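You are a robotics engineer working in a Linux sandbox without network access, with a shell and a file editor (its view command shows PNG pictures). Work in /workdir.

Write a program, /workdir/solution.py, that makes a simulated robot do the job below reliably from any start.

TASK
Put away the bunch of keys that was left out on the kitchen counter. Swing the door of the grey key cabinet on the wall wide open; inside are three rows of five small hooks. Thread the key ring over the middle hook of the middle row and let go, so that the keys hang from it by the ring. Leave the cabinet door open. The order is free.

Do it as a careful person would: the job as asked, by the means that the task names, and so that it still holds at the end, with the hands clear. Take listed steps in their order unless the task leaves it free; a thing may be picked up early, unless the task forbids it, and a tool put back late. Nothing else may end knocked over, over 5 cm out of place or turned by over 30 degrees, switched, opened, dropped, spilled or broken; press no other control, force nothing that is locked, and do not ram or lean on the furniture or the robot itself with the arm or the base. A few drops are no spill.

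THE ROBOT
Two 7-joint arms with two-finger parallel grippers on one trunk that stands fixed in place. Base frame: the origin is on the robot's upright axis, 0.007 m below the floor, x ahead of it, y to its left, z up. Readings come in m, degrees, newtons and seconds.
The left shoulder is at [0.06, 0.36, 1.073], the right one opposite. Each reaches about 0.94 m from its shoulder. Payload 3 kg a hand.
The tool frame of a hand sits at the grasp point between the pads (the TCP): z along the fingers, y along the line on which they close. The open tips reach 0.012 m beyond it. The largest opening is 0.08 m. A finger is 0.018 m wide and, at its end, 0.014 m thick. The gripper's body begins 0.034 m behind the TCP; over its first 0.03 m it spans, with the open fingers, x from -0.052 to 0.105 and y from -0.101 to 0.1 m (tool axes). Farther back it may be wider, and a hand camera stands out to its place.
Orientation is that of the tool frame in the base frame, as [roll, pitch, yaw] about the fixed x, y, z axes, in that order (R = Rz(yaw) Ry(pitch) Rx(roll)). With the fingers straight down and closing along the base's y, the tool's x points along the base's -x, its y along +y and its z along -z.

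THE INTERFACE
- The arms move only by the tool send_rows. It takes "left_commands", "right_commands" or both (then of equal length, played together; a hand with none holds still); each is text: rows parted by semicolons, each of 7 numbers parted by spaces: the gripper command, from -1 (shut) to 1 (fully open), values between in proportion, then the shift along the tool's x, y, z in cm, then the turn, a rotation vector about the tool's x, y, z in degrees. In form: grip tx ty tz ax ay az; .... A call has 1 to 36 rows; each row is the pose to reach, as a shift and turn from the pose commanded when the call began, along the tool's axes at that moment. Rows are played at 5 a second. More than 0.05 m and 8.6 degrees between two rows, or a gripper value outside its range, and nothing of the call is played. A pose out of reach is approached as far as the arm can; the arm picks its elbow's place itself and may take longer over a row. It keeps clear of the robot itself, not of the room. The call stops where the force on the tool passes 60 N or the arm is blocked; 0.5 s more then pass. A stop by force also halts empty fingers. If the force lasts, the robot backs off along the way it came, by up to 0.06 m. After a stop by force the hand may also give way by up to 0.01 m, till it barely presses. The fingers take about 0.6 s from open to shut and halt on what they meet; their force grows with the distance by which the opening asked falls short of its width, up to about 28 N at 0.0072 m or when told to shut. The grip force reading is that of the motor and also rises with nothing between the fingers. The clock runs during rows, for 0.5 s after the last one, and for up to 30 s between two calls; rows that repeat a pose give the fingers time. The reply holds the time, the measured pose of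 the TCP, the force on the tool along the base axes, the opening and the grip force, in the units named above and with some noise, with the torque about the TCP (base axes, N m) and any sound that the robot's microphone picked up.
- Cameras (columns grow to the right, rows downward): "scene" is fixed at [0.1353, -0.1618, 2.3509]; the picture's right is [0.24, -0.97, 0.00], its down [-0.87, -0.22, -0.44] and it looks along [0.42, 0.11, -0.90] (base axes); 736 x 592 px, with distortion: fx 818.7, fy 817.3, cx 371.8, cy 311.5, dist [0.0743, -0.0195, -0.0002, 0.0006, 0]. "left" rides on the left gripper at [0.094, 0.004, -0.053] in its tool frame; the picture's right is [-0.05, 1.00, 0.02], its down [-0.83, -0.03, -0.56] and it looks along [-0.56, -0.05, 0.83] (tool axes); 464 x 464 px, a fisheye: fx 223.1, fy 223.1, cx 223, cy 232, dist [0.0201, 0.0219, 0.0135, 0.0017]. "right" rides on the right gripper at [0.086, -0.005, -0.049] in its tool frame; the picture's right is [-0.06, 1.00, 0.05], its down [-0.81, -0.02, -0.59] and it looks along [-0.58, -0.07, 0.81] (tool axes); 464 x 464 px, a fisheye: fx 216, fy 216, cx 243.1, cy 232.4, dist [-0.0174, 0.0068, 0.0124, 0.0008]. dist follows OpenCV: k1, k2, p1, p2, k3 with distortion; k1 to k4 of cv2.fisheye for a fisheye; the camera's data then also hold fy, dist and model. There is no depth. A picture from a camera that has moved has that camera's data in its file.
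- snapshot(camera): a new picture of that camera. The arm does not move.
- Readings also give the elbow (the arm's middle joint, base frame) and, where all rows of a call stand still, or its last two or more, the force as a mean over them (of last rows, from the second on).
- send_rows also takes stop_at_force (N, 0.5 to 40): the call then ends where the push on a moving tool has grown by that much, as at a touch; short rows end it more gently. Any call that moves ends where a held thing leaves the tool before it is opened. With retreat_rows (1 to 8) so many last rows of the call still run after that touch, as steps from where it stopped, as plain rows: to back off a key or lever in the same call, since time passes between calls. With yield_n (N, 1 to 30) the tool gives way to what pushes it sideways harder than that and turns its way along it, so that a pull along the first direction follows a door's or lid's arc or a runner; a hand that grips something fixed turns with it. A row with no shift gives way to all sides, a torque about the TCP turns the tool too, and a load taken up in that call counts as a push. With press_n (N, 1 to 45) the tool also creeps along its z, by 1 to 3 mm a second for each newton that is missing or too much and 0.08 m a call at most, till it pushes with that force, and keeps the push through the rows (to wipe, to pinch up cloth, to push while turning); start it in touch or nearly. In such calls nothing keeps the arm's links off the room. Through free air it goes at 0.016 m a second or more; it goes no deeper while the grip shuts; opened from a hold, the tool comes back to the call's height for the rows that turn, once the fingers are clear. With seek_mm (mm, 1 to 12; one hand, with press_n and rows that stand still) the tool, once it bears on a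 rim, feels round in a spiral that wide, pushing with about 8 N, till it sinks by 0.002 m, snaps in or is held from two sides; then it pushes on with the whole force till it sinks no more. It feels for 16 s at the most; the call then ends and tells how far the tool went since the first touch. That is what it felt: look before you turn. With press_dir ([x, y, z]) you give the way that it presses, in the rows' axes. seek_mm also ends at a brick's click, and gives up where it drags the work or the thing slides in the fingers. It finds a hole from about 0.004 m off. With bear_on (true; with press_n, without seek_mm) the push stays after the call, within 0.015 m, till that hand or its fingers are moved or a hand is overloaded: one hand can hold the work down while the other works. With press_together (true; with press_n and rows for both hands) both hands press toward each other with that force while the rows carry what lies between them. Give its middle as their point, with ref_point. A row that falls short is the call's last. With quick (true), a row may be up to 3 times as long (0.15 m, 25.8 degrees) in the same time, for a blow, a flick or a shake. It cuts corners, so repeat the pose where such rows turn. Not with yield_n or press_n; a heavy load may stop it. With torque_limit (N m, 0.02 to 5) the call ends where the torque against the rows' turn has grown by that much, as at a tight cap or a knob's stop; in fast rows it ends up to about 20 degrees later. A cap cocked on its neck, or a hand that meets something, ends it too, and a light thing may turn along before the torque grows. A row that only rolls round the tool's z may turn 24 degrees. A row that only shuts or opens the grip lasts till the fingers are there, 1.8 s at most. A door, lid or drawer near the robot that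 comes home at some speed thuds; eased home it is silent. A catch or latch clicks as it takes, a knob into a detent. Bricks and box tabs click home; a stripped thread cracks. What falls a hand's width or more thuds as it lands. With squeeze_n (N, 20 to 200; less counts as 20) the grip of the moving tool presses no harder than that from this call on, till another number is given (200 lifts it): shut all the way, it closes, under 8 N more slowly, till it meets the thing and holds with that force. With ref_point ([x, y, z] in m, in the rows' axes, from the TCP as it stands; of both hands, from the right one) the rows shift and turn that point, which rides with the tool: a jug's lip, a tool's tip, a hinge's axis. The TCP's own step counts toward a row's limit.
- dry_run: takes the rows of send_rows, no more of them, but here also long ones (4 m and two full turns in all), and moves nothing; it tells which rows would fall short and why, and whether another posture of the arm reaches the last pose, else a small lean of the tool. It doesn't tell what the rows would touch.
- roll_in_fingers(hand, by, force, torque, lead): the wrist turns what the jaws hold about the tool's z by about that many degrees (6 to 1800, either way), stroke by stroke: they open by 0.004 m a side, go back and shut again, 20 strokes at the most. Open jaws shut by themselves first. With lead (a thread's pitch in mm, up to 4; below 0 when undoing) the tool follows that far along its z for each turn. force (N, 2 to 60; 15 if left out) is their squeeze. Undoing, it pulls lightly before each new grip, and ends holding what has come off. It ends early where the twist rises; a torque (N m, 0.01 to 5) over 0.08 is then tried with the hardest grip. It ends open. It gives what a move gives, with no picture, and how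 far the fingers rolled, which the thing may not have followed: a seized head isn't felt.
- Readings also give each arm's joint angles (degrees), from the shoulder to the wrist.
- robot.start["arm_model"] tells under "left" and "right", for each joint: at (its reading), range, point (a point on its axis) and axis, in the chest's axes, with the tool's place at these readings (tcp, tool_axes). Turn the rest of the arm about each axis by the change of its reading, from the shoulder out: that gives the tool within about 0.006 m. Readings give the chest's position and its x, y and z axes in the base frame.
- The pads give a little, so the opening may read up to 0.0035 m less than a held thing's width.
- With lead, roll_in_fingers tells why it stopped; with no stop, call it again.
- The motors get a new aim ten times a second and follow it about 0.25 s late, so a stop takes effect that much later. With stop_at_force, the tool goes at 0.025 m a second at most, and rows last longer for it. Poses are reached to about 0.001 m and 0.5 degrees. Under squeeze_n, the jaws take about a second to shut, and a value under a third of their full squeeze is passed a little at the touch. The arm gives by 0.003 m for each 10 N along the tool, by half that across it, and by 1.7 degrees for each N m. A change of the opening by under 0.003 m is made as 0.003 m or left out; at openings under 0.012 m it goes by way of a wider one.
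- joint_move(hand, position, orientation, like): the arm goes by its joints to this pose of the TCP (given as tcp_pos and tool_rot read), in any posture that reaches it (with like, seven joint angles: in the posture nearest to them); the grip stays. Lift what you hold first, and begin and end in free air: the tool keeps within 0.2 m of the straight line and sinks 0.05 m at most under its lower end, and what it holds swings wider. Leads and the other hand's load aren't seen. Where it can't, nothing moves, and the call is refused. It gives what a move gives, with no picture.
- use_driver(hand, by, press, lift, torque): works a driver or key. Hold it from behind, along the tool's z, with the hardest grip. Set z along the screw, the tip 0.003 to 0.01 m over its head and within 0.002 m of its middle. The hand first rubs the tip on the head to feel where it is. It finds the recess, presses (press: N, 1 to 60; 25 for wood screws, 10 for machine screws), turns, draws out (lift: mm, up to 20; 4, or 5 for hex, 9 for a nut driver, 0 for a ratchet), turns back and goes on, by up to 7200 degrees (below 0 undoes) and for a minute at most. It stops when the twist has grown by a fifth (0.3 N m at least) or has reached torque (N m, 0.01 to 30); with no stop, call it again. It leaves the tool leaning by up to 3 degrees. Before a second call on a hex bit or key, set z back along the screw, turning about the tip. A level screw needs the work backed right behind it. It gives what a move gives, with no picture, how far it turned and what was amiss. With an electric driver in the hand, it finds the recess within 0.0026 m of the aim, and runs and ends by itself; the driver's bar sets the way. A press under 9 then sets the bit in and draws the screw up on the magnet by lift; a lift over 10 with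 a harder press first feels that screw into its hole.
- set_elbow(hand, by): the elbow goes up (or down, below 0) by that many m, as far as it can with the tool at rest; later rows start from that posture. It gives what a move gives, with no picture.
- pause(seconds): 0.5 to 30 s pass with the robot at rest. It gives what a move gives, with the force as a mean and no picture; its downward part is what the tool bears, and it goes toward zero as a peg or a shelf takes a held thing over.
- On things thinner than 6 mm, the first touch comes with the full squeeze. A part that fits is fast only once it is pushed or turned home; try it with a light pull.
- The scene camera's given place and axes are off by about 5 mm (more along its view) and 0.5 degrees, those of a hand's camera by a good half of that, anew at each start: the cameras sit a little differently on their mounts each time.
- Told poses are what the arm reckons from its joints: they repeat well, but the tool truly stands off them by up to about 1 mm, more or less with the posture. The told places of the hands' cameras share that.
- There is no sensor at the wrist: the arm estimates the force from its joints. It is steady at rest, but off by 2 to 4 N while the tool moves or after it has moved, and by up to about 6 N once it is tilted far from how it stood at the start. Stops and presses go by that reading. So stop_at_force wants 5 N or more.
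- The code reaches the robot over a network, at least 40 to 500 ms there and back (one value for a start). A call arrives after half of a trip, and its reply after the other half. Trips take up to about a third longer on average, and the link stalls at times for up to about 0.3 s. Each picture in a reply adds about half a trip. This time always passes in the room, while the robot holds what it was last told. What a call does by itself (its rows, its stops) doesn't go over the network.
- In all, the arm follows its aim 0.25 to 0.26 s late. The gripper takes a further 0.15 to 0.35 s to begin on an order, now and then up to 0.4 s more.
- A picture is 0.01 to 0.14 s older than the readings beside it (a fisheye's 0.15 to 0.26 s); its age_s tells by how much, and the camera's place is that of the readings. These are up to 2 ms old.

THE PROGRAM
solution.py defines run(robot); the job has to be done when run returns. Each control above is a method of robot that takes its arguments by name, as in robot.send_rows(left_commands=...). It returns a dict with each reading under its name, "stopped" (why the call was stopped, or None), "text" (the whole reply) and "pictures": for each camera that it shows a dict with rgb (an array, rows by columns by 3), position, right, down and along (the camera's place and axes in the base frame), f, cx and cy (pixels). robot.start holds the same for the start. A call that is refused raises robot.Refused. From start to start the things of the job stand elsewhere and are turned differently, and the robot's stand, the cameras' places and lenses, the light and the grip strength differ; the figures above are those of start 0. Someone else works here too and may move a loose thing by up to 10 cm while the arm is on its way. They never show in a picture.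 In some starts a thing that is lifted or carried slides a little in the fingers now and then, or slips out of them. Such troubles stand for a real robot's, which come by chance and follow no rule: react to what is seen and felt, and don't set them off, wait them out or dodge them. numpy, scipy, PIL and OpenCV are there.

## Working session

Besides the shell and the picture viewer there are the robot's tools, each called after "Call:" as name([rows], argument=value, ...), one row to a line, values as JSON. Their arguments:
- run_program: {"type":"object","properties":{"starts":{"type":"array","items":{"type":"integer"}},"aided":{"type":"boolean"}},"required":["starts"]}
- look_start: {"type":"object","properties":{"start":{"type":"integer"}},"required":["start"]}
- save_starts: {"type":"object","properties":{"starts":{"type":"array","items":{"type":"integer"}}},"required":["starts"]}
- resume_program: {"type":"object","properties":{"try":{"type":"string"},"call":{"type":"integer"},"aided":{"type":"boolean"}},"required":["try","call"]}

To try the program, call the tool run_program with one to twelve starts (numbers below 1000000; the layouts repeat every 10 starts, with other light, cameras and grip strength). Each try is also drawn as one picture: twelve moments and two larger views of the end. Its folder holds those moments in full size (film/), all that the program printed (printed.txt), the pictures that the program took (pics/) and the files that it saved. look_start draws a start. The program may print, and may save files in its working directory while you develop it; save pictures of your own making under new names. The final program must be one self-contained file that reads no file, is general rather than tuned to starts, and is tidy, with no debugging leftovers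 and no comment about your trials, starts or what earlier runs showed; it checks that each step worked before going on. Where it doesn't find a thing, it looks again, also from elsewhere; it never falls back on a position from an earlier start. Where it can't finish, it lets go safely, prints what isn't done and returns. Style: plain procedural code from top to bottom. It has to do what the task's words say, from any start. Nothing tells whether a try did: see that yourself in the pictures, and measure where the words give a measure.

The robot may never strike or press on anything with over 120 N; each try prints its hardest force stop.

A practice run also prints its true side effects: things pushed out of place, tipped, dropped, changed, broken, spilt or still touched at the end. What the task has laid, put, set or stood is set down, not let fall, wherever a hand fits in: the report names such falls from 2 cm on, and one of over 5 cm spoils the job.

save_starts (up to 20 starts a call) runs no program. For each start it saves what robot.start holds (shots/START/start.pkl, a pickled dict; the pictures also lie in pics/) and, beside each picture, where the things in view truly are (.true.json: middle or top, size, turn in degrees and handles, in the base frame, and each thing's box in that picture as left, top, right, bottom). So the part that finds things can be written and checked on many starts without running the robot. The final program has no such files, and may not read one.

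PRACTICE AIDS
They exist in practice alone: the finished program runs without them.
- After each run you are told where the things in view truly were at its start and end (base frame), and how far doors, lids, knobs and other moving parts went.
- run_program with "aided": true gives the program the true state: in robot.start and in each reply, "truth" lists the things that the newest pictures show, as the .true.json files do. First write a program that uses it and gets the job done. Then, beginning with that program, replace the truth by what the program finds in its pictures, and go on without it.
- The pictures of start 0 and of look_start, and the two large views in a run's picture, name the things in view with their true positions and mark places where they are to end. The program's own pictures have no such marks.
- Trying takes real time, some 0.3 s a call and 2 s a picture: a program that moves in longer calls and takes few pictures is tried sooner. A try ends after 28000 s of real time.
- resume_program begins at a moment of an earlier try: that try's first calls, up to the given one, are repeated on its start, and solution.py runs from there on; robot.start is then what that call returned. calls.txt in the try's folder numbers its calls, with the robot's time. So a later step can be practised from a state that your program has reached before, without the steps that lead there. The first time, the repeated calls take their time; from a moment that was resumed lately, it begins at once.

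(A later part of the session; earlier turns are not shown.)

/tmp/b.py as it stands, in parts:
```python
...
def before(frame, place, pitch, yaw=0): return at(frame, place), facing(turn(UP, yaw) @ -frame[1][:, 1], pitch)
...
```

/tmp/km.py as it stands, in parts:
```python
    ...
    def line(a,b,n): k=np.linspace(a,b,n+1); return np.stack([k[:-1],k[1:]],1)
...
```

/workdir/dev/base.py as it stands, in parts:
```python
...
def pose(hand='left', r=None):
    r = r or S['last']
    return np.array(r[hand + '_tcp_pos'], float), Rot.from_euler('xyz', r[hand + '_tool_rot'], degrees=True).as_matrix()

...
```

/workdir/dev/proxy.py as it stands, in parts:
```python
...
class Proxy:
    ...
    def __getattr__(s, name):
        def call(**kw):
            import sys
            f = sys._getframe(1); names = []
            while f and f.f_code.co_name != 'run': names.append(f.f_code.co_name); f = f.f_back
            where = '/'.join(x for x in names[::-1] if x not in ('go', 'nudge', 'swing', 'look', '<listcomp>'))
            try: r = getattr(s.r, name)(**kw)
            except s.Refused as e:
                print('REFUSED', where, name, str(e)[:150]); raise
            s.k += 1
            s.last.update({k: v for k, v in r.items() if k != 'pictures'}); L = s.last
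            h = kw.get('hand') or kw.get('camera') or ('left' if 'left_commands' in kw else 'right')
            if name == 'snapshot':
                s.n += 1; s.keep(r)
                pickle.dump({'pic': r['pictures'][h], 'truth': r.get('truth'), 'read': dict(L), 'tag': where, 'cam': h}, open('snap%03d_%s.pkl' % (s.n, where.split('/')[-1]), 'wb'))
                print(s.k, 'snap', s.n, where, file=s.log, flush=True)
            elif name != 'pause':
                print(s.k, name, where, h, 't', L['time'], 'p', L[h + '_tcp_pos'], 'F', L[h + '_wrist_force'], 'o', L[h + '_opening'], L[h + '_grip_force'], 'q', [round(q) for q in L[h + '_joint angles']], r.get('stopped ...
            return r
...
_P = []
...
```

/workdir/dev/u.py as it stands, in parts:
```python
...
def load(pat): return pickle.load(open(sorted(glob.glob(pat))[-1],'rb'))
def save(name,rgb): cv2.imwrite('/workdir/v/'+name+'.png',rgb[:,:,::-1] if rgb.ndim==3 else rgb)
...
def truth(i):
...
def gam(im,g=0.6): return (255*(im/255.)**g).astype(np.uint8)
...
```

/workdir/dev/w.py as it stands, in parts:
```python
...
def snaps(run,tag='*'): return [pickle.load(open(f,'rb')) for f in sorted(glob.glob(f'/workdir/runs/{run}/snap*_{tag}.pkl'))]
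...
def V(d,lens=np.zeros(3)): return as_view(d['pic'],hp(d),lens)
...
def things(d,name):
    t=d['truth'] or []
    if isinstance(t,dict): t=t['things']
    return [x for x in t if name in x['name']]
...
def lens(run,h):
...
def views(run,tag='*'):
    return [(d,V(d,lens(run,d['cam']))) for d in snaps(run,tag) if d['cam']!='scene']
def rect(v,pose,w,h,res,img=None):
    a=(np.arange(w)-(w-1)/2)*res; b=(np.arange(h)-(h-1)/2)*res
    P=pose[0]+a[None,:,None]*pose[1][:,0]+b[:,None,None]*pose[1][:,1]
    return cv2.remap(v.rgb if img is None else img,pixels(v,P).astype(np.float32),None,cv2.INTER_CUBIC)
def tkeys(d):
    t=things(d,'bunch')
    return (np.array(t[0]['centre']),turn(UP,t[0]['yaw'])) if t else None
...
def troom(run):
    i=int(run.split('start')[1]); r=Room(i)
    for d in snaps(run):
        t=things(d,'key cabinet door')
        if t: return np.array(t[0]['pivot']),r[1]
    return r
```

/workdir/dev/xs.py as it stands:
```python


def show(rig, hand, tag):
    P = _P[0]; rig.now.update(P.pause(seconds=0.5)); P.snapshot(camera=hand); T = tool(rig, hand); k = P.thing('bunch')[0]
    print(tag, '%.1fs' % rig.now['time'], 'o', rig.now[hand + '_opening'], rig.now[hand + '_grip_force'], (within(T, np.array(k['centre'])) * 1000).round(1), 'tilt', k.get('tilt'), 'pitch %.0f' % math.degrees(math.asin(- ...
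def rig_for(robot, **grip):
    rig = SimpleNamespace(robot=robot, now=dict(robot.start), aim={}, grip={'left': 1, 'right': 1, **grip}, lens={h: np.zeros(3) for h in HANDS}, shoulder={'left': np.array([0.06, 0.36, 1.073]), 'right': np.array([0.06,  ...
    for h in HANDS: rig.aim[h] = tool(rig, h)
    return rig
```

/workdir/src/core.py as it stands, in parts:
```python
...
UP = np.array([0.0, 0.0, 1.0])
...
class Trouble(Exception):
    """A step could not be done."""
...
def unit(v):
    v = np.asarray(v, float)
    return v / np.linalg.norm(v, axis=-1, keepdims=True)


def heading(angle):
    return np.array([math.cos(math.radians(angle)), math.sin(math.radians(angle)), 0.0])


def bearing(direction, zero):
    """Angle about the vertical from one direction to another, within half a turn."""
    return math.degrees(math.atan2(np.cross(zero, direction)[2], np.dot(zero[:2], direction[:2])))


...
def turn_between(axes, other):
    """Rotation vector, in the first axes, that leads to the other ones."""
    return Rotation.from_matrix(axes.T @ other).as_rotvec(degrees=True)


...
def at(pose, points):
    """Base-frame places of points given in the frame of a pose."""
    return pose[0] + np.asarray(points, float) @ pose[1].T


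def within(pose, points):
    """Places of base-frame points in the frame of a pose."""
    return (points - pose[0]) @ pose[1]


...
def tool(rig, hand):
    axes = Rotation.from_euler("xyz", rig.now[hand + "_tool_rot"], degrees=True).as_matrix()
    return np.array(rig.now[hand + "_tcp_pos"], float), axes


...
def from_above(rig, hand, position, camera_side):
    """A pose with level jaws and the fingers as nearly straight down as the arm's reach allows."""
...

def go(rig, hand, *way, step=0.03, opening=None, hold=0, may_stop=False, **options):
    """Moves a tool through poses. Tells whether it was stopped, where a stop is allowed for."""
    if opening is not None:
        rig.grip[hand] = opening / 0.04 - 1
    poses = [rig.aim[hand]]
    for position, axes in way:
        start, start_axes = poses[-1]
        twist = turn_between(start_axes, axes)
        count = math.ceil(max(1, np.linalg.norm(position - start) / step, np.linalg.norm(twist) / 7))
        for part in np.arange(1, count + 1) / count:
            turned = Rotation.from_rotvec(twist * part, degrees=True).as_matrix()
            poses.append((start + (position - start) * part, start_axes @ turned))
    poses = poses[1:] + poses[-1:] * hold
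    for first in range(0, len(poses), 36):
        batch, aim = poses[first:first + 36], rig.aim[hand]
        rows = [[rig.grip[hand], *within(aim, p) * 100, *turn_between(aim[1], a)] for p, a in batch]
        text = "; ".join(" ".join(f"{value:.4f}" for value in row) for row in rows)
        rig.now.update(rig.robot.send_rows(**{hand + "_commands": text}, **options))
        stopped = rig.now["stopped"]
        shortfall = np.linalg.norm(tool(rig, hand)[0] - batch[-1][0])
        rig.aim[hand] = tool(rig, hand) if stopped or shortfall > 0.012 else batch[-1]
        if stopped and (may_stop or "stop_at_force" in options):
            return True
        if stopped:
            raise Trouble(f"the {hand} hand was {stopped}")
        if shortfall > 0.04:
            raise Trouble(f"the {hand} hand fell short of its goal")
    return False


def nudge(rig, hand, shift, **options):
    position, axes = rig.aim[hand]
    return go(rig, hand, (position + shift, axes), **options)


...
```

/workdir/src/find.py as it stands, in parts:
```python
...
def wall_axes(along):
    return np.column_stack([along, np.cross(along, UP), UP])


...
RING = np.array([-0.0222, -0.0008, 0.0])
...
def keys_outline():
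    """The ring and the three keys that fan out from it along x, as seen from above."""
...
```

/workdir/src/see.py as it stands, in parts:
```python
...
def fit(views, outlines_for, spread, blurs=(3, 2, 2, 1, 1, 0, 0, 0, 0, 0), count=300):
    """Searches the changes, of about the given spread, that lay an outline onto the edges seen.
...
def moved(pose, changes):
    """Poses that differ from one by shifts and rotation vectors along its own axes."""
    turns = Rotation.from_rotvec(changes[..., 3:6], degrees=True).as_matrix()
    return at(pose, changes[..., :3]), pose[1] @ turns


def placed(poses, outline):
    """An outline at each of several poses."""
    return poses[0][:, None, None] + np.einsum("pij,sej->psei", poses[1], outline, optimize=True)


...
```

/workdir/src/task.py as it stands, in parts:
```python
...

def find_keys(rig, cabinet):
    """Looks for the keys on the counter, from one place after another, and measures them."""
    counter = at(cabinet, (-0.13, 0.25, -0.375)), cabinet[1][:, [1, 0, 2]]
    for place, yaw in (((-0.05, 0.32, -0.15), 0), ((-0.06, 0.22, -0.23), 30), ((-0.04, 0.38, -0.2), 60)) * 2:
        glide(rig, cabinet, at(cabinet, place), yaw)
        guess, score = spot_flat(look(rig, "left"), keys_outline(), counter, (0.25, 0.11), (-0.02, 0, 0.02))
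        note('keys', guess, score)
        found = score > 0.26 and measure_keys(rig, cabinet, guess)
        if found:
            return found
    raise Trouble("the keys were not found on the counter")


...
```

```bash
cd /workdir; cat > /tmp/c.py <<'EOF'
exec(open('/workdir/dev/w.py').read())
for r in sorted(glob.glob('/workdir/runs/0[12]*')):
    run=r.split('/')[-1]; i=int(run.split('start')[1]); k0=np.array(truth(i%10)['keys']['centre'])
    fs=sorted(glob.glob(r+'/snap*pkl'))[:8]; out=[]
    for f in fs:
        d=pickle.load(open(f,'rb'))
        try: k=tkeys(d)
        except Exception: continue
        if k is not None: out.append('%.0f'%(1000*np.linalg.norm((k[0]-k0)[:2])))
    print(run,' '.join(out),end=' | ')
EOF
python /tmp/c.py; python - <<'EOF'
import re
s=open('/workdir/dev/proxy.py').read()
s=s.replace("r.get('stopped') or '', file=s.log","r.get('stopped') or '', ' / '.join(l[:260] for l in r['text'].split('\\n') if l and not l.startswith(('time', 'left_', 'right_', 'chest', 'stopped'))), file=s.log")
open('/workdir/dev/proxy.py','w').write(s)
EOF
grep -rh "short" runs/*/printed.txt runs/*/log.txt | cut -c1-300 | sort | uniq | head
```

```text
010_start3 2 2 126 | 011_start3 4 3 122 308 62 308 64 310 | 012_start3 2 2 36 36 | 013_start3  | 013_start6  | 014_start3 0 1 1 356 356 356 356 356 | 014_start6 0 3 2 5 4 | 015_start6 0 1 | 016_start6 0 3 19 19 41 41 41 41 | 017_start10 0 3 2 341 341 341 341 341 | 017_start12 0 2 1 397 396 396 396 396 | 017_start13 0 1 1 | 017_start14 0 4 2 672 | 017_start7 0 3 1 | 017_start9 0 | 018_start13 0 1 41 41 40 | 018_start14 0 4 14 16 49 49 49 48 | 018_start6 0 2 41 41 41 41 41 41 | 018_start7 0 3 49 48 48 51 51 51 | 019_start13 0 40 40 39 39 62 312 62 | 019_start14 0 47 47 47 47 76 321 73 | 019_start7 0 47 46 47 45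 136 311 140 | 020_start1 0 0 0 0 0 0 0 0 | 020_start4 0 0 0 0 0 0 0 0 | 021_start13 0 0 0 0 0 0 0 0 | 021_start4 0 0 0 0 0 0 0 0 | 021_start8 0 0 0 0 0 0 0 0 | 021_start9 0 0 0 0 0 0 0 0 | 022_start13 0 0 0 0 0 0 0 0 | 022_start7 0 0 0 0 0 0 0 0 | 022_start9 0 0 0 0 0 0 0 0 | 023_start13 0 0 0 0 0 0 0 0 | 023_start2 0 0 0 0 0 0 0 0 | 023_start6 0 0 0 0 0 0 0 0 | 023_start7 0 0 0 0 0 0 0 0 | 023_start9 0 0 0 0 0 0 0 0 | 024_start2 0 0 0 0 0 0 0 34 | 024_start4 0 0 0 0 0 12 12 12 | 025_start4 0 0 0 0 0 0 1 13 | 026_start4 0 0 0 0 0 0 1 14 | 026_start6 0 0 0 0 0 0 0 0 | 026_start9 0 0 0 0 0 0 0 9 | 027_start13 0 0 0 0 0 0 0 29 | 027_start14 0 0 0 0 0 18 18 18 | 027_start20 0 0 0 0 0 13 13 13 | 027_start21 0 0 0 0 0 0 0 18 | 027_start23 0 0 0 0 0 0 0 28 | 027_start25 0 0 0 0 0 0 0 31 | 027_start27 0 0 0 0 0 0 0 13 | 027_start28 0 0 0 0 0 0 0 15 | 027_start6 0 0 0 0 0 0 0 8 | 027_start7 0 0 0 0 0 0 0 14 | 028_start20 777 753 726 702 676 650 651 1137 | 029_start25 30 30 30 30 30 30 30 30 |     if np.linalg.norm(pose(hand)[0] - part[-1][0]) > 0.008: show('SHORT', hand); print(r['text'][:300]); raise RuntimeError('short')
ERR short
RuntimeError: short
TROUBLE the left hand fell short of its goal
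TROUBLE the left hand fell short of its goal time: 125.6
```

```bash
cd /workdir; cat > dev/x2.py <<'EOF'
def run(robot):
    h = 'right'; rig = rig_for(robot, right=-1); P = _P[0]
    cab = np.array(PIV), wall_axes(np.array(U))
    k = np.array([-0.10, 0.24, -0.363])
    def say(tag): print(tag, rig.now['time'], np.round(rig.now[h + '_joint angles']), np.round(np.linalg.norm(turn_between(rig.aim[h][1], tool(rig, h)[1])), 1), within(cab, np.array(rig.now[h + '_elbow'])).round(2), within(cab, tool(rig, h)[0]).round(3), 'pitch %.1f' % math.degrees(math.asin(-tool(rig, h)[1][2, 2])), [l for l in rig.now['text'].split('\n') if not l.startswith(('time', 'left_', 'right_', 'chest'))])
    go(rig, h, before(cab, k + (0.02, 0, 0.04), 60, 83), before(cab, k + (0.02, 0, 0.12), 15, 83), may_stop=True); say('up')
    show(rig, h, '')
    go(rig, h, before(cab, k + (0.06, 0, 0.14), 0, 83), may_stop=True); say('short')
    go(rig, h, before(cab, (0.3, 0.36, 0), 8, 90), may_stop=True); say('out')
    show(rig, h, '')
    for i in range(2):
        go(rig, h, before(cab, (0.52, 0.2, 0.12), 8, 45), before(cab, (0.65, 0.06, 0.12), 8, 0), may_stop=True); say('park')
        show(rig, h, '')
        go(rig, h, before(cab, (0.4, 0.15, 0.08), 8, 0), before(cab, (0.2, 0.22, 0.03), 8, 0), may_stop=True); say('look')
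        show(rig, h, '')
EOF
python - <<'EOF' >> dev/x2.py
exec(open('/workdir/dev/w.py').read())
R=troom('027_start20'); print('PIV =',R[0].tolist()); print('U =',R[1][:,0].tolist())
EOF
dev/mk dev/xs.py dev/x2.py
```

```text
897 solution.py
```

Call:
resume_program(try="027_start20", call=62, aided=true)

```text
start 20: the program ran to its end; ended at 114 s after 5 calls; force stops 0; side effects: house keys is still touched; picture: runs/037_start20/film.png
truly, at the start (base frame, m): key cabinet door middle [0.709, -0.146, 1.307], turned to 18.2 degrees (shut 0.0, open 105.0); bunch of keys middle [0.748, 0.167, 0.945], turned 134.0 degrees
truly, at the end (base frame, m): key cabinet door middle [0.709, -0.146, 1.307], turned to 18.2 degrees (shut 0.0, open 105.0); bunch of keys middle [0.727, 0.154, 1.095], turned -83.0 degrees; blank pine plaque middle [0.751, 0.172, 0.937], turned -52.0 degrees; blank pine plaque middle [0.75, 0.172, 0.929], turned -53.0 degrees; blank pine plaque middle [0.75, 0.172, 0.921], turned 127.0 degrees; microwave door middle [0.845, 0.278, 1.068], turned to 0.0 degrees (shut 0.0, open 100.0); microwave time dial middle [0.995, 0.083, 1.074], turned to -0.0 degrees (shut 0.0, open 330.0); microwave stop button middle [0.987, 0.106, 0.966], slid to -0.0 (shut 0.0, open 0.002); microwave start button middle [1.017, 0.074, 0.966], slid to -0.0 (shut 0.0, open 0.002); teaspoon middle [0.518, 0.403, 0.924], turned 178.0 degrees; microwave turntable middle [0.981, 0.396, 0.966], turned to 0.0 degrees (shut 0.0, open 90.0); coffee machine switch middle [0.725, 0.545, 0.935], turned to -7.0 degrees (shut -7.0, open 7.0)
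truly, parts that move: key cabinet door turns from 0 (shut) to 105 (open) degrees: 18.2 at the start, 18.2 to 18.2 on the way, 18.2 at the end; microwave door turns from 0 (shut) to 100 (open) degrees: 0 at the start, 0 to 0 on the way, 0 at the end; microwave time dial turns from 0 (shut) to 330 (open) degrees: -0 at the start, -0 to -0 on the way, -0 at the end; microwave stop button slides from 0 (shut) to 2 (open) mm: -0 at the start, -0 to -0 on the way, -0 at the end; coffee machine switch turns from -7 (shut) to 7 (open) degrees: -7 at the start, -7 to -7 on the way, -7 at the end; microwave start button slides from 0 (shut) to 2 (open) mm: -0 at the start, -0 to -0 on the way, -0 at the end; microwave turntable turns from 0 (shut) to 90 (open) degrees: 0 at the start, 0 to 0 on the way, 0 at the end; right counter cupboard door turns from 0 (shut) to 94 (open) degrees: 0 at the start, 0 to 0 on the way, 0 at the end
up 110.7 [ 31.  46.  12.  87.   8. -28. -15.] 0.4 [ 0.48  0.29 -0.08] [-0.08   0.24  -0.242] pitch 14.9 ["right joints allow a turn about the tool's z of: [180.0, -270.0]", 'head pan, tilt: [-4.1, 19.7]']
 111.8s o 0.0357 27.7 [-23.7   3.1   5.2] tilt 67 pitch 15 
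short 112.9 [ 38.  46.  -1.  89.  -0. -33.   0.] 0.0 [ 0.48  0.31 -0.07] [-0.071  0.24  -0.238] pitch 11.6 ['right hand out of reach, approached as far as the arm can: row 1 (row 1: joint 6 at its end (1 is at the shoulder); short by 0.005 m and 2.0 degrees)', "right joints allow a turn about the tool's z of: [140.0, -230.0]", 'head pan, tilt: [-4.2, 19.7]']
TROUBLE the right hand fell short of its goal time: 113.8
left_tcp_pos: [0.303, 0.2719, 1.4543]
left_tool_rot: [-179.8, 0.0, 133.4]
left_wrist_force: [-1.8, -0.7, -0.1]
left_ft_torque: [-0.04, -0.15, 0.08]
left_opening: 0.0467
left_grip_force: 0.0
left_joint angles: [13.5, -33.5, 2.8, 90.2, 2.0, 123.4, -29.6]
left_elbow: [-0.0441, 0.3811, 1.382
cpu 0
```

```bash
cd /workdir; python - <<'EOF'
s=open('src/core.py').read()
a=s.index('def go(rig'); b=s.index('def nudge(')
s=s[:a]+'''def apart(pose, other):
    """How much two poses differ, with a degree counted as 3 mm."""
    return np.linalg.norm(other[0] - pose[0]) + 0.003 * np.linalg.norm(turn_between(pose[1], other[1]))


def in_steps(first, way, step):
    """The poses, a short step apart, that lead from one pose through others."""
    poses = []
    for (start, start_axes), (position, axes) in zip([first, *way], way):
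        twist = turn_between(start_axes, axes)
        count = math.ceil(max(1, np.linalg.norm(position - start) / step, np.linalg.norm(twist) / 7))
        for part in np.arange(1, count + 1) / count:
            turned = Rotation.from_rotvec(twist * part, degrees=True).as_matrix()
            poses.append((start + (position - start) * part, start_axes @ turned))
    return poses


def go(rig, hand, *way, step=0.03, opening=None, hold=0, may_stop=False, **options):
    """Moves a tool through poses. Tells whether it was stopped, where a stop is allowed for."""
    if opening is not None:
        rig.grip[hand] = opening / 0.04 - 1
    poses = in_steps(rig.aim[hand], way, step) + [way[-1] if way else rig.aim[hand]] * hold
    for _ in range(20):
        batch, aim = poses[:36], rig.aim[hand]
        rows = [[rig.grip[hand], *within(aim, p) * 100, *turn_between(aim[1], a)] for p, a in batch]
        text = "; ".join(" ".join(f"{value:.4f}" for value in row) for row in rows)
        rig.now.update(rig.robot.send_rows(**{hand + "_commands": text}, **options))
        stopped, reached = rig.now["stopped"], tool(rig, hand)
        fell_short = "out of reach" in rig.now["text"] or apart(reached, batch[-1]) > 0.025
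        rig.aim[hand] = reached if stopped or fell_short else batch[-1]
        if stopped and (may_stop or "stop_at_force" in options):
            return True
        if stopped:
            raise Trouble(f"the {hand} hand was stopped on its way")
        if fell_short:  # the call ended at the row in question, so the rest is sent anew
            misses = [apart(reached, pose) for pose in batch]
            if min(misses) > 0.04:
                break
            poses = in_steps(reached, poses[np.argmin(misses) + 1:], step)
        else:
            poses = poses[36:]
        if not poses:
            return False
    raise Trouble(f"the {hand} hand fell short of its goal")


'''+s[b:]
open('src/core.py','w').write(s)
s=open('dev/x2.py').read()
s=s.replace("    go(rig, h, before(cab, k + (0.06, 0, 0.14), 0, 83), may_stop=True); say('short')\n","").replace(", 8, ",", 12, ").replace("'chest'))","'chest', 'head', 'right joints'))")
open('dev/x2.py','w').write(s)
s=open('dev/proxy.py').read()
s=s.replace("'chest', 'stopped')","'chest', 'stopped', 'head', 'left joints', 'right joints')")
open('dev/proxy.py','w').write(s)
EOF
dev/mk dev/xs.py dev/x2.py
```

```text
912 solution.py
```

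Call:
resume_program(try="027_start20", call=62, aided=true)

```text
start 20: the program ran to its end; ended at 149 s after 30 calls; force stops 0; side effects: house keys is still touched; picture: runs/038_start20/film.png
truly, at the start (base frame, m): key cabinet door middle [0.709, -0.146, 1.307], turned to 18.2 degrees (shut 0.0, open 105.0); bunch of keys middle [0.748, 0.167, 0.945], turned 134.0 degrees
truly, at the end (base frame, m): key cabinet door middle [0.709, -0.146, 1.307], turned to 18.2 degrees (shut 0.0, open 105.0); bunch of keys middle [0.554, -0.063, 1.358], turned -173.0 degrees
truly, parts that move: key cabinet door turns from 0 (shut) to 105 (open) degrees: 18.2 at the start, 18.2 to 18.2 on the way, 18.2 at the end; microwave door turns from 0 (shut) to 100 (open) degrees: 0 at the start, 0 to 0 on the way, 0 at the end; microwave stop button slides from 0 (shut) to 2 (open) mm: -0 at the start, -0 to -0 on the way, -0 at the end; microwave time dial turns from 0 (shut) to 330 (open) degrees: -0 at the start, -0 to -0 on the way, -0 at the end; microwave start button slides from 0 (shut) to 2 (open) mm: -0 at the start, -0 to -0 on the way, -0 at the end; microwave turntable turns from 0 (shut) to 90 (open) degrees: 0 at the start, 0 to 0 on the way, 0 at the end; coffee machine switch turns from -7 (shut) to 7 (open) degrees: -7 at the start, -7 to -7 on the way, -7 at the end; right counter cupboard door turns from 0 (shut) to 94 (open) degrees: 0 at the start, 0 to 0 on the way, 0 at the end
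up 110.5 [ 32.  46.  11.  87.   9. -28. -15.] 0.3 [ 0.48  0.29 -0.07] [-0.08   0.24  -0.242] pitch 14.9 []
 111.6s o 0.0357 27.7 [-23.6   3.4   5.6] tilt 67 pitch 15 
out 125.5 [ 41. -40.   6. 158.   3. -15.   2.] 0.3 [0.9  0.36 0.06] [ 0.3    0.361 -0.   ] pitch 12.2 []
 126.7s o 0.0357 27.8 [-23.5   2.7   5.2] tilt 70 pitch 12 
park 131.1 [-40. -76.  11. 153. -13.  28.  24.] 0.1 [ 0.77  0.63 -0.08] [0.65  0.062 0.121] pitch 12.1 []
 132.2s o 0.0354 27.2 [-23.9   1.9   6.3] tilt 69 pitch 12 
look 136.5 [-62. -72.  67. 105.   1.  58.  63.] 0.2 [ 0.61  0.6  -0.1 ] [0.2  0.22 0.03] pitch 12.1 []
 137.6s o 0.035 26.7 [-23.1   2.8   7.5] tilt 68 pitch 12 
park 142.4 [-40. -76.  12. 152. -13.  27.  24.] 0.1 [ 0.77  0.63 -0.08] [0.65  0.062 0.121] pitch 12.0 []
 143.5s o 0.035 26.0 [-23.2   2.4   8.1] tilt 68 pitch 12 
look 147.8 [-62. -73.  67. 106.   2.  58.  62.] 0.0 [ 0.6   0.6  -0.11] [0.2  0.22 0.03] pitch 12.0 []
 148.9s o 0.035 25.7 [-23.3   2.6   7.5] tilt 68 pitch 12 
cpu 0
```

```bash
cd /workdir; cat > dev/x2.py <<'EOF'
def run(robot):
    h = 'right'; rig = rig_for(robot, right=-1); P = _P[0]
    cab = np.array(PIV), wall_axes(np.array(U))
    k = np.array([-0.10, 0.24, -0.363])
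    def say(tag): print(tag, rig.now['time'], np.round(rig.now[h + '_joint angles']), within(cab, np.array(rig.now[h + '_elbow'])).round(2))
    p, R = rig.aim[h]; blade = unit(R[:, 0] * (1, 1, 0))
    q, A = from_above(rig, h, p + blade * 0.028 + UP * 0.008, blade)
    go(rig, h, (p + UP * 0.004, R), (q, A), step=0.006)
    for dz in (0, -2, -3.5, -5):
        go(rig, h, (q + UP * (dz / 1000 - 0.008), A), step=0.002, hold=2)
        show(rig, h, 'dz %.1f true %.1f F %s' % (dz, (tool(rig, h)[0][2] - p[2]) * 1000, rig.now[h + '_wrist_force']))
    go(rig, h, (q, A), step=0.004); show(rig, h, 'free')
    go(rig, h, before(cab, k + (0.03, 0, 0.04), 60, 83), before(cab, k + (0.02, 0, 0.13), 15, 83), may_stop=True); say('up')
    show(rig, h, '')
    go(rig, h, before(cab, (0.0, 0.28, -0.08), 15, 83), before(cab, (0.3, 0.36, 0.05), 15, 90), may_stop=True); say('out')
    show(rig, h, '')
    for i in range(2):
        go(rig, h, before(cab, (0.52, 0.2, 0.12), 15, 45), before(cab, (0.65, 0.06, 0.12), 15, 0), may_stop=True); say('park')
        show(rig, h, '')
        go(rig, h, before(cab, (0.4, 0.15, 0.08), 15, 0), before(cab, (0.2, 0.22, 0.03), 15, 0), may_stop=True); say('look')
        show(rig, h, '')
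EOF
python - <<'EOF' >> dev/x2.py
exec(open('/workdir/dev/w.py').read())
R=troom('027_start20'); print('PIV =',R[0].tolist()); print('U =',R[1][:,0].tolist())
EOF
dev/mk dev/xs.py dev/x2.py
```

```text
919 solution.py
```

Call:
resume_program(try="027_start20", call=59, aided=true)

```text
start 20: the program ran to its end; ended at 153 s after 34 calls; force stops 0; side effects: house keys is still touched; picture: runs/039_start20/film.png
truly, at the start (base frame, m): key cabinet door middle [0.709, -0.146, 1.307], turned to 18.2 degrees (shut 0.0, open 105.0); bunch of keys middle [0.748, 0.167, 0.945], turned 134.0 degrees
truly, at the end (base frame, m): key cabinet door middle [0.709, -0.146, 1.307], turned to 18.2 degrees (shut 0.0, open 105.0); bunch of keys middle [0.549, -0.06, 1.356], turned -162.0 degrees
truly, parts that move: key cabinet door turns from 0 (shut) to 105 (open) degrees: 18.2 at the start, 18.2 to 18.2 on the way, 18.2 at the end; microwave door turns from 0 (shut) to 100 (open) degrees: 0 at the start, 0 to 0 on the way, 0 at the end; microwave time dial turns from 0 (shut) to 330 (open) degrees: -0 at the start, -0 to -0 on the way, -0 at the end; microwave stop button slides from 0 (shut) to 2 (open) mm: -0 at the start, -0 to -0 on the way, -0 at the end; coffee machine switch turns from -7 (shut) to 7 (open) degrees: -7 at the start, -7 to -7 on the way, -7 at the end; microwave start button slides from 0 (shut) to 2 (open) mm: -0 at the start, -0 to -0 on the way, -0 at the end; microwave turntable turns from 0 (shut) to 90 (open) degrees: 0 at the start, 0 to 0 on the way, 0 at the end; right counter cupboard door turns from 0 (shut) to 94 (open) degrees: 0 at the start, 0 to 0 on the way, 0 at the end
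dz 0.0 true 2.4 F [-0.2, -0.9, 4.2] 109.5s o 0.0355 27.5 [-24.    3.7   4.3] tilt 4 pitch 89 
dz -2.0 true 0.7 F [1.5, -2.0, 4.4] 112.3s o 0.0355 27.2 [-23.9   3.8   3.4] tilt 2 pitch 89 
dz -3.5 true -0.3 F [1.1, -1.4, 6.2] 114.9s o 0.0355 27.1 [-24.2   3.3   2.5] tilt 2 pitch 89 
dz -5.0 true -1.1 F [1.0, -1.7, 6.5] 117.5s o 0.0355 27.2 [-24.3   3.    1.8] tilt 2 pitch 89 
free 120.2s o 0.0355 27.3 [-24.6   3.    2.2] tilt 2 pitch 90 
up 123.5 [ 26.  47.  22.  86.  16. -28. -28.] [ 0.48  0.28 -0.07]
 124.6s o 0.0355 27.1 [-23.5   2.8   2.4] tilt 76 pitch 15 
out 129.1 [ 42. -43.   3. 150.  -6.  -2.   8.] [0.91 0.35 0.05]
 130.2s o 0.0354 27.0 [-20.4   2.5   2. ] tilt 75 pitch 15 
park 134.4 [-30. -74.   7. 150. -28.  34.  35.] [ 0.82  0.61 -0.07]
 135.6s o 0.0354 27.1 [-20.9   2.6   2.1] tilt 75 pitch 15 
look 139.8 [-57. -59.  71. 104. -13.  61.  71.] [ 0.63  0.58 -0.05]
 140.9s o 0.0354 26.9 [-20.4   1.7   2. ] tilt 75 pitch 15 
park 145.7 [-29. -74.   6. 150. -30.  34.  36.] [ 0.83  0.61 -0.07]
 146.9s o 0.0354 27.4 [-20.8   2.    2.5] tilt 75 pitch 15 
look 151.1 [-57. -59.  71. 104. -14.  61.  72.] [ 0.63  0.58 -0.05]
 152.2s o 0.0354 27.4 [-20.7   2.    2.2] tilt 75 pitch 15 
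cpu 0
```

```bash
cd /workdir; cat > /tmp/c.py <<'EOF'
exec(open('/workdir/dev/w.py').read())
seen={}
for run in ('027_start13','027_start27','027_start28','027_start20','027_start6','027_start21','027_start25','027_start14','027_start23'):
    R=troom(run); T={}
    for d in snaps(run):
        for t in things(d,''): T.setdefault(t['name']+('%.3f'%t['centre'][2] if 'plaque' in t['name'] else ''),t)
    out=[]
    for n,t in T.items():
        p=within(R,np.array(t.get('centre') or t.get('top')))
        if n=='microwave door' and run=='027_start13': print(t,[within(R,np.array(h)) for h in t.get('handles',[])])
        if p[0]>-0.3 and 'micro' not in n and 'key' not in n: out.append('%s%s'%(n.split()[-1][:6],p.round(3))+('%.0f'%((bearing(heading(t['yaw']),R[1][:,1])+90)%180-90) if 'plaque' in n else ''))
    print(run,*out)
EOF
python /tmp/c.py
```

```text
{'name': 'microwave door', 'centre': [0.78, 0.37, 1.055], 'handles': [[0.872, 0.229, 1.055]], 'moves': 'turns', 'axis': [0.0, 0.0, -1.0], 'pivot': [0.626, 0.476, 1.049], 'now': 0.0, 'shut_open': [0.0, 100.0]} [array([-0.1949,  0.0905, -0.239 ])]
027_start13 plaque[-0.111  0.295 -0.37 ]-20 plaque[-0.111  0.295 -0.378]-20 plaque[-0.111  0.295 -0.386]-20 teaspo[-0.132  0.627 -0.383]
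027_start27 plaque[-0.092  0.127 -0.37 ]8 plaque[-0.092  0.127 -0.378]7 plaque[-0.092  0.127 -0.386]7 teaspo[-0.091  0.552 -0.383] mug[-0.197  0.652 -0.342] door[-0.08   0.193 -0.785]
027_start28 plaque[-0.105  0.144 -0.371]11 teaspo[-0.088  0.473 -0.383] plaque[-0.105  0.144 -0.379]10 plaque[-0.105  0.144 -0.387]10 door[-0.078  0.194 -0.786]
027_start20 plaque[-0.107  0.241 -0.37 ]-7 plaque[-0.107  0.241 -0.378]-7 plaque[-0.107  0.241 -0.386]-7 teaspo[-0.101  0.568 -0.383] door[-0.079  0.194 -0.785]
027_start6 plaque[-0.126  0.279 -0.37 ]3 plaque[-0.126  0.279 -0.378]3 plaque[-0.126  0.279 -0.386]3 teaspo[-0.154  0.577 -0.383]
027_start21 plaque[-0.106  0.313 -0.371]2 plaque[-0.106  0.313 -0.379]2 plaque[-0.106  0.313 -0.387]2 teaspo[-0.138  0.685 -0.383]
027_start25 plaque[-0.12   0.268 -0.37 ]0 plaque[-0.12   0.268 -0.378]-1 plaque[-0.12   0.268 -0.386]-1 teaspo[-0.177  0.588 -0.382] door[-0.079  0.194 -0.785]
027_start14 plaque[-0.117  0.285 -0.37 ]13 plaque[-0.117  0.285 -0.378]13 plaque[-0.117  0.285 -0.386]12 teaspo[-0.169  0.655 -0.383]
027_start23 plaque[-0.111  0.296 -0.37 ]-20 plaque[-0.111  0.296 -0.378]-20 plaque[-0.111  0.296 -0.386]-20 teaspo[-0.133  0.628 -0.383]
```

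```bash
cd /workdir; cat > /tmp/d.py <<'EOF'
exec(open('/workdir/dev/w.py').read())
ims=[]
for run in ('027_start13','027_start27'):
    R=troom(run); d,v=views(run,'find_keys')[0]
    im=gam(rect(v,(at(R,(-0.13,0.27,-0.39)),R[1][:,[1,0,2]]*[-1,1,1]),700,330,0.001))
    for u in (-0.25,-0.2,-0.15,-0.1,-0.05,0):
        y=int(164.5+(u+0.13)*1000); cv2.line(im,(0,y),(25,y),(0,255,0)); cv2.putText(im,str(u),(28,y+4),0,.4,(0,255,0))
    for n in (0,0.1,0.2,0.3,0.4,0.5):
        x=int(349.5-(n-0.27)*1000); cv2.line(im,(x,310),(x,330),(0,255,0)); cv2.putText(im,str(n),(x+3,325),0,.4,(0,255,0))
    ims.append(im)
save('a',np.hstack(ims))
EOF
python /tmp/d.py
```

```text
(no output)
```

View /workdir/v/a.png

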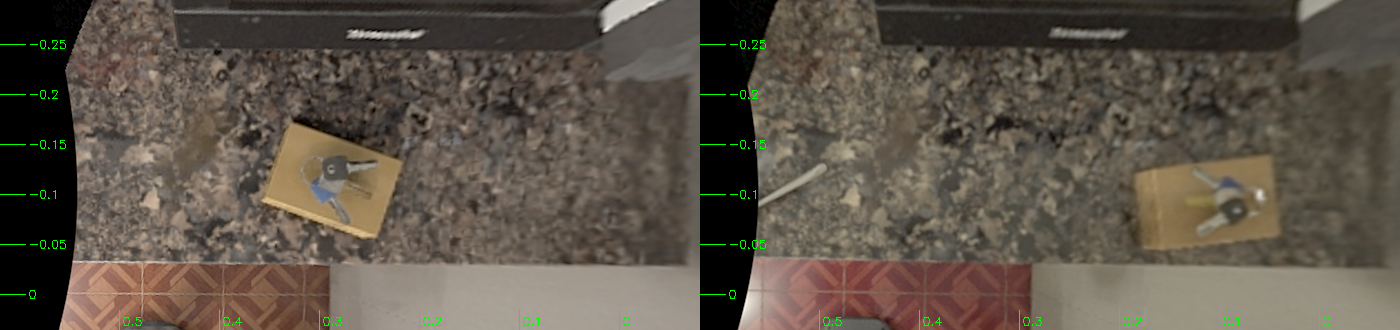

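```bash
cd /workdir; cat >> dev/w.py <<'EOF'
def notes(run):
    f=open(f'/workdir/runs/{run}/notes.pkl','rb'); out=[]
    while True:
        try: out.append(pickle.load(f))
        except EOFError: return out
EOF
cat > /tmp/e.py <<'EOF'
exec(open('/workdir/dev/w.py').read())
from multiprocessing import Pool
cv2.setNumThreads(1)
H0=(np.array([-0.0242,0.003,0.0025]),Rotation.from_euler('xyz',[180,0,-30],degrees=True).as_matrix())
EYE=RING-(0.0025,0,0)
def fh(view,held,spread):
    outline=at(held,keys_outline())
    change,score=fit([view],lambda c: placed(moved(view.hand,c),outline),np.array(spread))
    s=moved((np.zeros(3),np.eye(3)),change)
    return (at(s,held[0]),s[1]@held[1]),score,change
def job(run):
    out=[]
    base='027_start'+run.split('start')[1] if run>'028' else run
    D=[d for d in snaps(run) if 0.03<d['read'].get(d['cam']+'_opening',0)<0.04 and tkeys(d) is not None]
    for d in (D[-1:] if run>'028' else [D[0],D[-1]] if D else []):
        v=V(d,lens(base,d['cam'])); t=within(v.hand,tkeys(d)[0]); s='%s %s %s'%(run[1:].replace('_start','/'),d['tag'][-9:],(t*1000).round(1))
        for sp in ([0.003,0.001,0.0003,2,2,1.5],[0.004,0.001,0.0003,3,20,1.5]):
            h,sc,c=fh(v,H0,sp); s+=' | %.2f e%s r%s'%(sc,((h[0]-t)*1000).round(1),c[3:5].round())
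        out.append(' '.join(s.split()))
    return '\n'.join(out)
runs=[r.split('/')[-1] for r in sorted(glob.glob('/workdir/runs/02[67]*')+glob.glob('/workdir/runs/03[35789]*'))]
print('\n'.join(Pool(4).map(job,runs)))
EOF
nproc; time python /tmp/e.py
```

```text
2
26/4 keys/peek [-24.8 -4.1 9.3] | 0.30 e[ 3.8 12.1 -6.4] r[2. 1.] | 0.33 e[-4.9 8.9 -0.2] r[ 3. 16.]
26/4 hang_keys [-24.3 2.5 1. ] | 0.62 e[-1.3 -0.8 1.5] r[ 0. -0.] | 0.62 e[-1.3 -0.8 1.5] r[ 0. -0.]
26/6 keys/peek [-24.9 -2.9 9.3] | 0.29 e[ 4.3 9.8 -6. ] r[-2. 3.] | 0.36 e[-12.5 6.9 1.7] r[ 0. 21.]
26/6 hang_keys [-20.4 1.7 2.4] | 0.57 e[-1.6 -0.2 0.4] r[ 3. -0.] | 0.58 e[-0.9 -0.3 0.1] r[ 3. -0.]
26/9 keys/peek [-24.6 -2.6 8.8] | 0.25 e[-0. 2.9 -3.5] r[6. 6.] | 0.39 e[-14.3 6.6 2. ] r[11. 20.]
26/9 hang_keys [-24.3 1.9 8. ] | 0.47 e[-0.7 2.3 -0.5] r[ 1. 11.] | 0.74 e[-22.4 -0.2 3.5] r[-5. 24.]
27/13 take_keys [-24.6 3. 2.1] | 0.44 e[-2. 0.4 0.6] r[1. 1.] | 0.45 e[-2.3 0.5 0.7] r[2. 0.]
27/13 take_keys [-24.6 3. 2.1] | 0.44 e[-2. 0.4 0.6] r[1. 1.] | 0.45 e[-2.3 0.5 0.7] r[2. 0.]
27/14 take_keys [-24.9 3.4 2.4] | 0.35 e[-1.4 -1. 0.3] r[1. 0.] | 0.35 e[-1.1 -1. 0.3] r[2. 0.]
27/14 hang_keys [-20.9 2.5 1.8] | 0.52 e[ 0.4 -0.4 1. ] r[2. 0.] | 0.55 e[ 0.6 -0.7 0.8] r[ 2. -0.]
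27/20 take_keys [-23.7 2.7 5.2] | 0.41 e[-0.7 -0.7 -0.1] r[2. 6.] | 0.42 e[-3.1 0.2 0.6] r[1. 8.]
27/20 take_keys [-23.7 2.7 5.2] | 0.41 e[-0.7 -0.7 -0.1] r[2. 6.] | 0.42 e[-3.1 0.2 0.6] r[1. 8.]
27/21 take_keys [-26.9 3.7 2.4] | 0.37 e[ 0.1 -1. 0.5] r[2. 1.] | 0.41 e[-0.3 -0.9 0.3] r[1. 0.]
27/21 hang_keys [-22.4 3.7 2.5] | 0.65 e[-0.6 -1.6 0.5] r[2. 1.] | 0.66 e[-0.4 -1.6 0.4] r[2. 1.]
27/23 take_keys [-24.8 3.2 2.9] | 0.40 e[ 0.6 -0.9 -0.2] r[1. 1.] | 0.41 e[ 0.7 -0.9 -0.3] r[-0. 0.]
27/23 hang_keys [-20.3 2.3 1.4] | 0.60 e[-0.5 -0.3 0.9] r[ 2. -1.] | 0.59 e[-2.5 0.1 1.6] r[3. 0.]
27/25 take_keys [-25.9 2.2 3.9] | 0.32 e[ 2.2 0.6 -1.4] r[ 1. -0.] | 0.32 e[-0.9 1.7 0.3] r[-1. 4.]
27/25 hang_keys [-25.1 2.2 3.1] | 0.57 e[ 0.9 0.1 -0.2] r[-0. 1.] | 0.60 e[ 1.3 -0. -0.5] r[-0. 0.]
27/27 take_keys [-23.1 2.3 2.4] | 0.37 e[-1.5 0.1 2. ] r[-1. 5.] | 0.40 e[-2.4 -0.1 2. ] r[5. 4.]
27/27 hang_keys [-19.8 1.8 2. ] | 0.58 e[-1.7 0.2 1.2] r[2. 1.] | 0.62 e[-1.4 0.1 0.8] r[3. 0.]
27/28 take_keys [-25.2 2.2 2.8] | 0.38 e[ 0.1 0.4 -0.1] r[-1. 1.] | 0.39 e[-0.5 0.3 0. ] r[0. 1.]
27/28 hang_keys [-20.4 1.7 2. ] | 0.60 e[ 1.9 -0. 0. ] r[ 2. -0.] | 0.60 e[-0.5 0.3 0.6] r[ 3. -0.]
27/6 take_keys [-20.9 2.4 2.6] | 0.32 e[-0.3 -0.9 -0.2] r[ 2. -1.] | 0.36 e[-1.5 -1. -0.3] r[ 4. -1.]
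27/6 hang_keys [-21.1 1.8 2.3] | 0.54 e[-0.3 -0.1 0.5] r[3. 0.] | 0.56 e[ 0.5 -0.2 0.1] r[ 3. -0.]
27/7 take_keys [-25.6 3.3 3.1] | 0.40 e[ 1.1 -0.4 -0.5] r[ 1. -0.] | 0.37 e[ 1.8 -0.1 -0. ] r[-1. 1.]
27/7 hang_keys [-19.2 2.4 2.7] | 0.60 e[-2. 0. -0.] r[2. 0.] | 0.61 e[-2. -0.3 -0. ] r[2. 0.]
33/13 show [-20.6 1.7 2.6] | 0.65 e[-1.6 0.1 0.2] r[1. 1.] | 0.65 e[-1.9 0.2 0.4] r[2. 1.]
35/13 show [-20. 1.2 15.3] | 0.15 e[ -0.7 6.4 -12.1] r[-1. 2.] | 0.53 e[-1.9 4.8 -0.6] r[-10. 32.]
37/20 show [-23.7 3.1 5.2] | 0.50 e[ 0.8 -0.6 0. ] r[0. 6.] | 0.47 e[ 0.9 -0.7 0.1] r[1. 7.]
38/20 show [-23.3 2.6 7.5] | 0.55 e[ 2.4 0.6 -0.7] r[ 7. 10.] | 0.69 e[-23.8 3.2 4.3] r[-4. 25.]
39/20 show [-20.7 2. 2.2] | 0.65 e[0.1 0.1 0.6] r[2. 0.] | 0.66 e[-0. 0.1 0.6] r[ 3. -0.]
real	0m30.194s
user	0m58.762s
sys	0m0.679s
```

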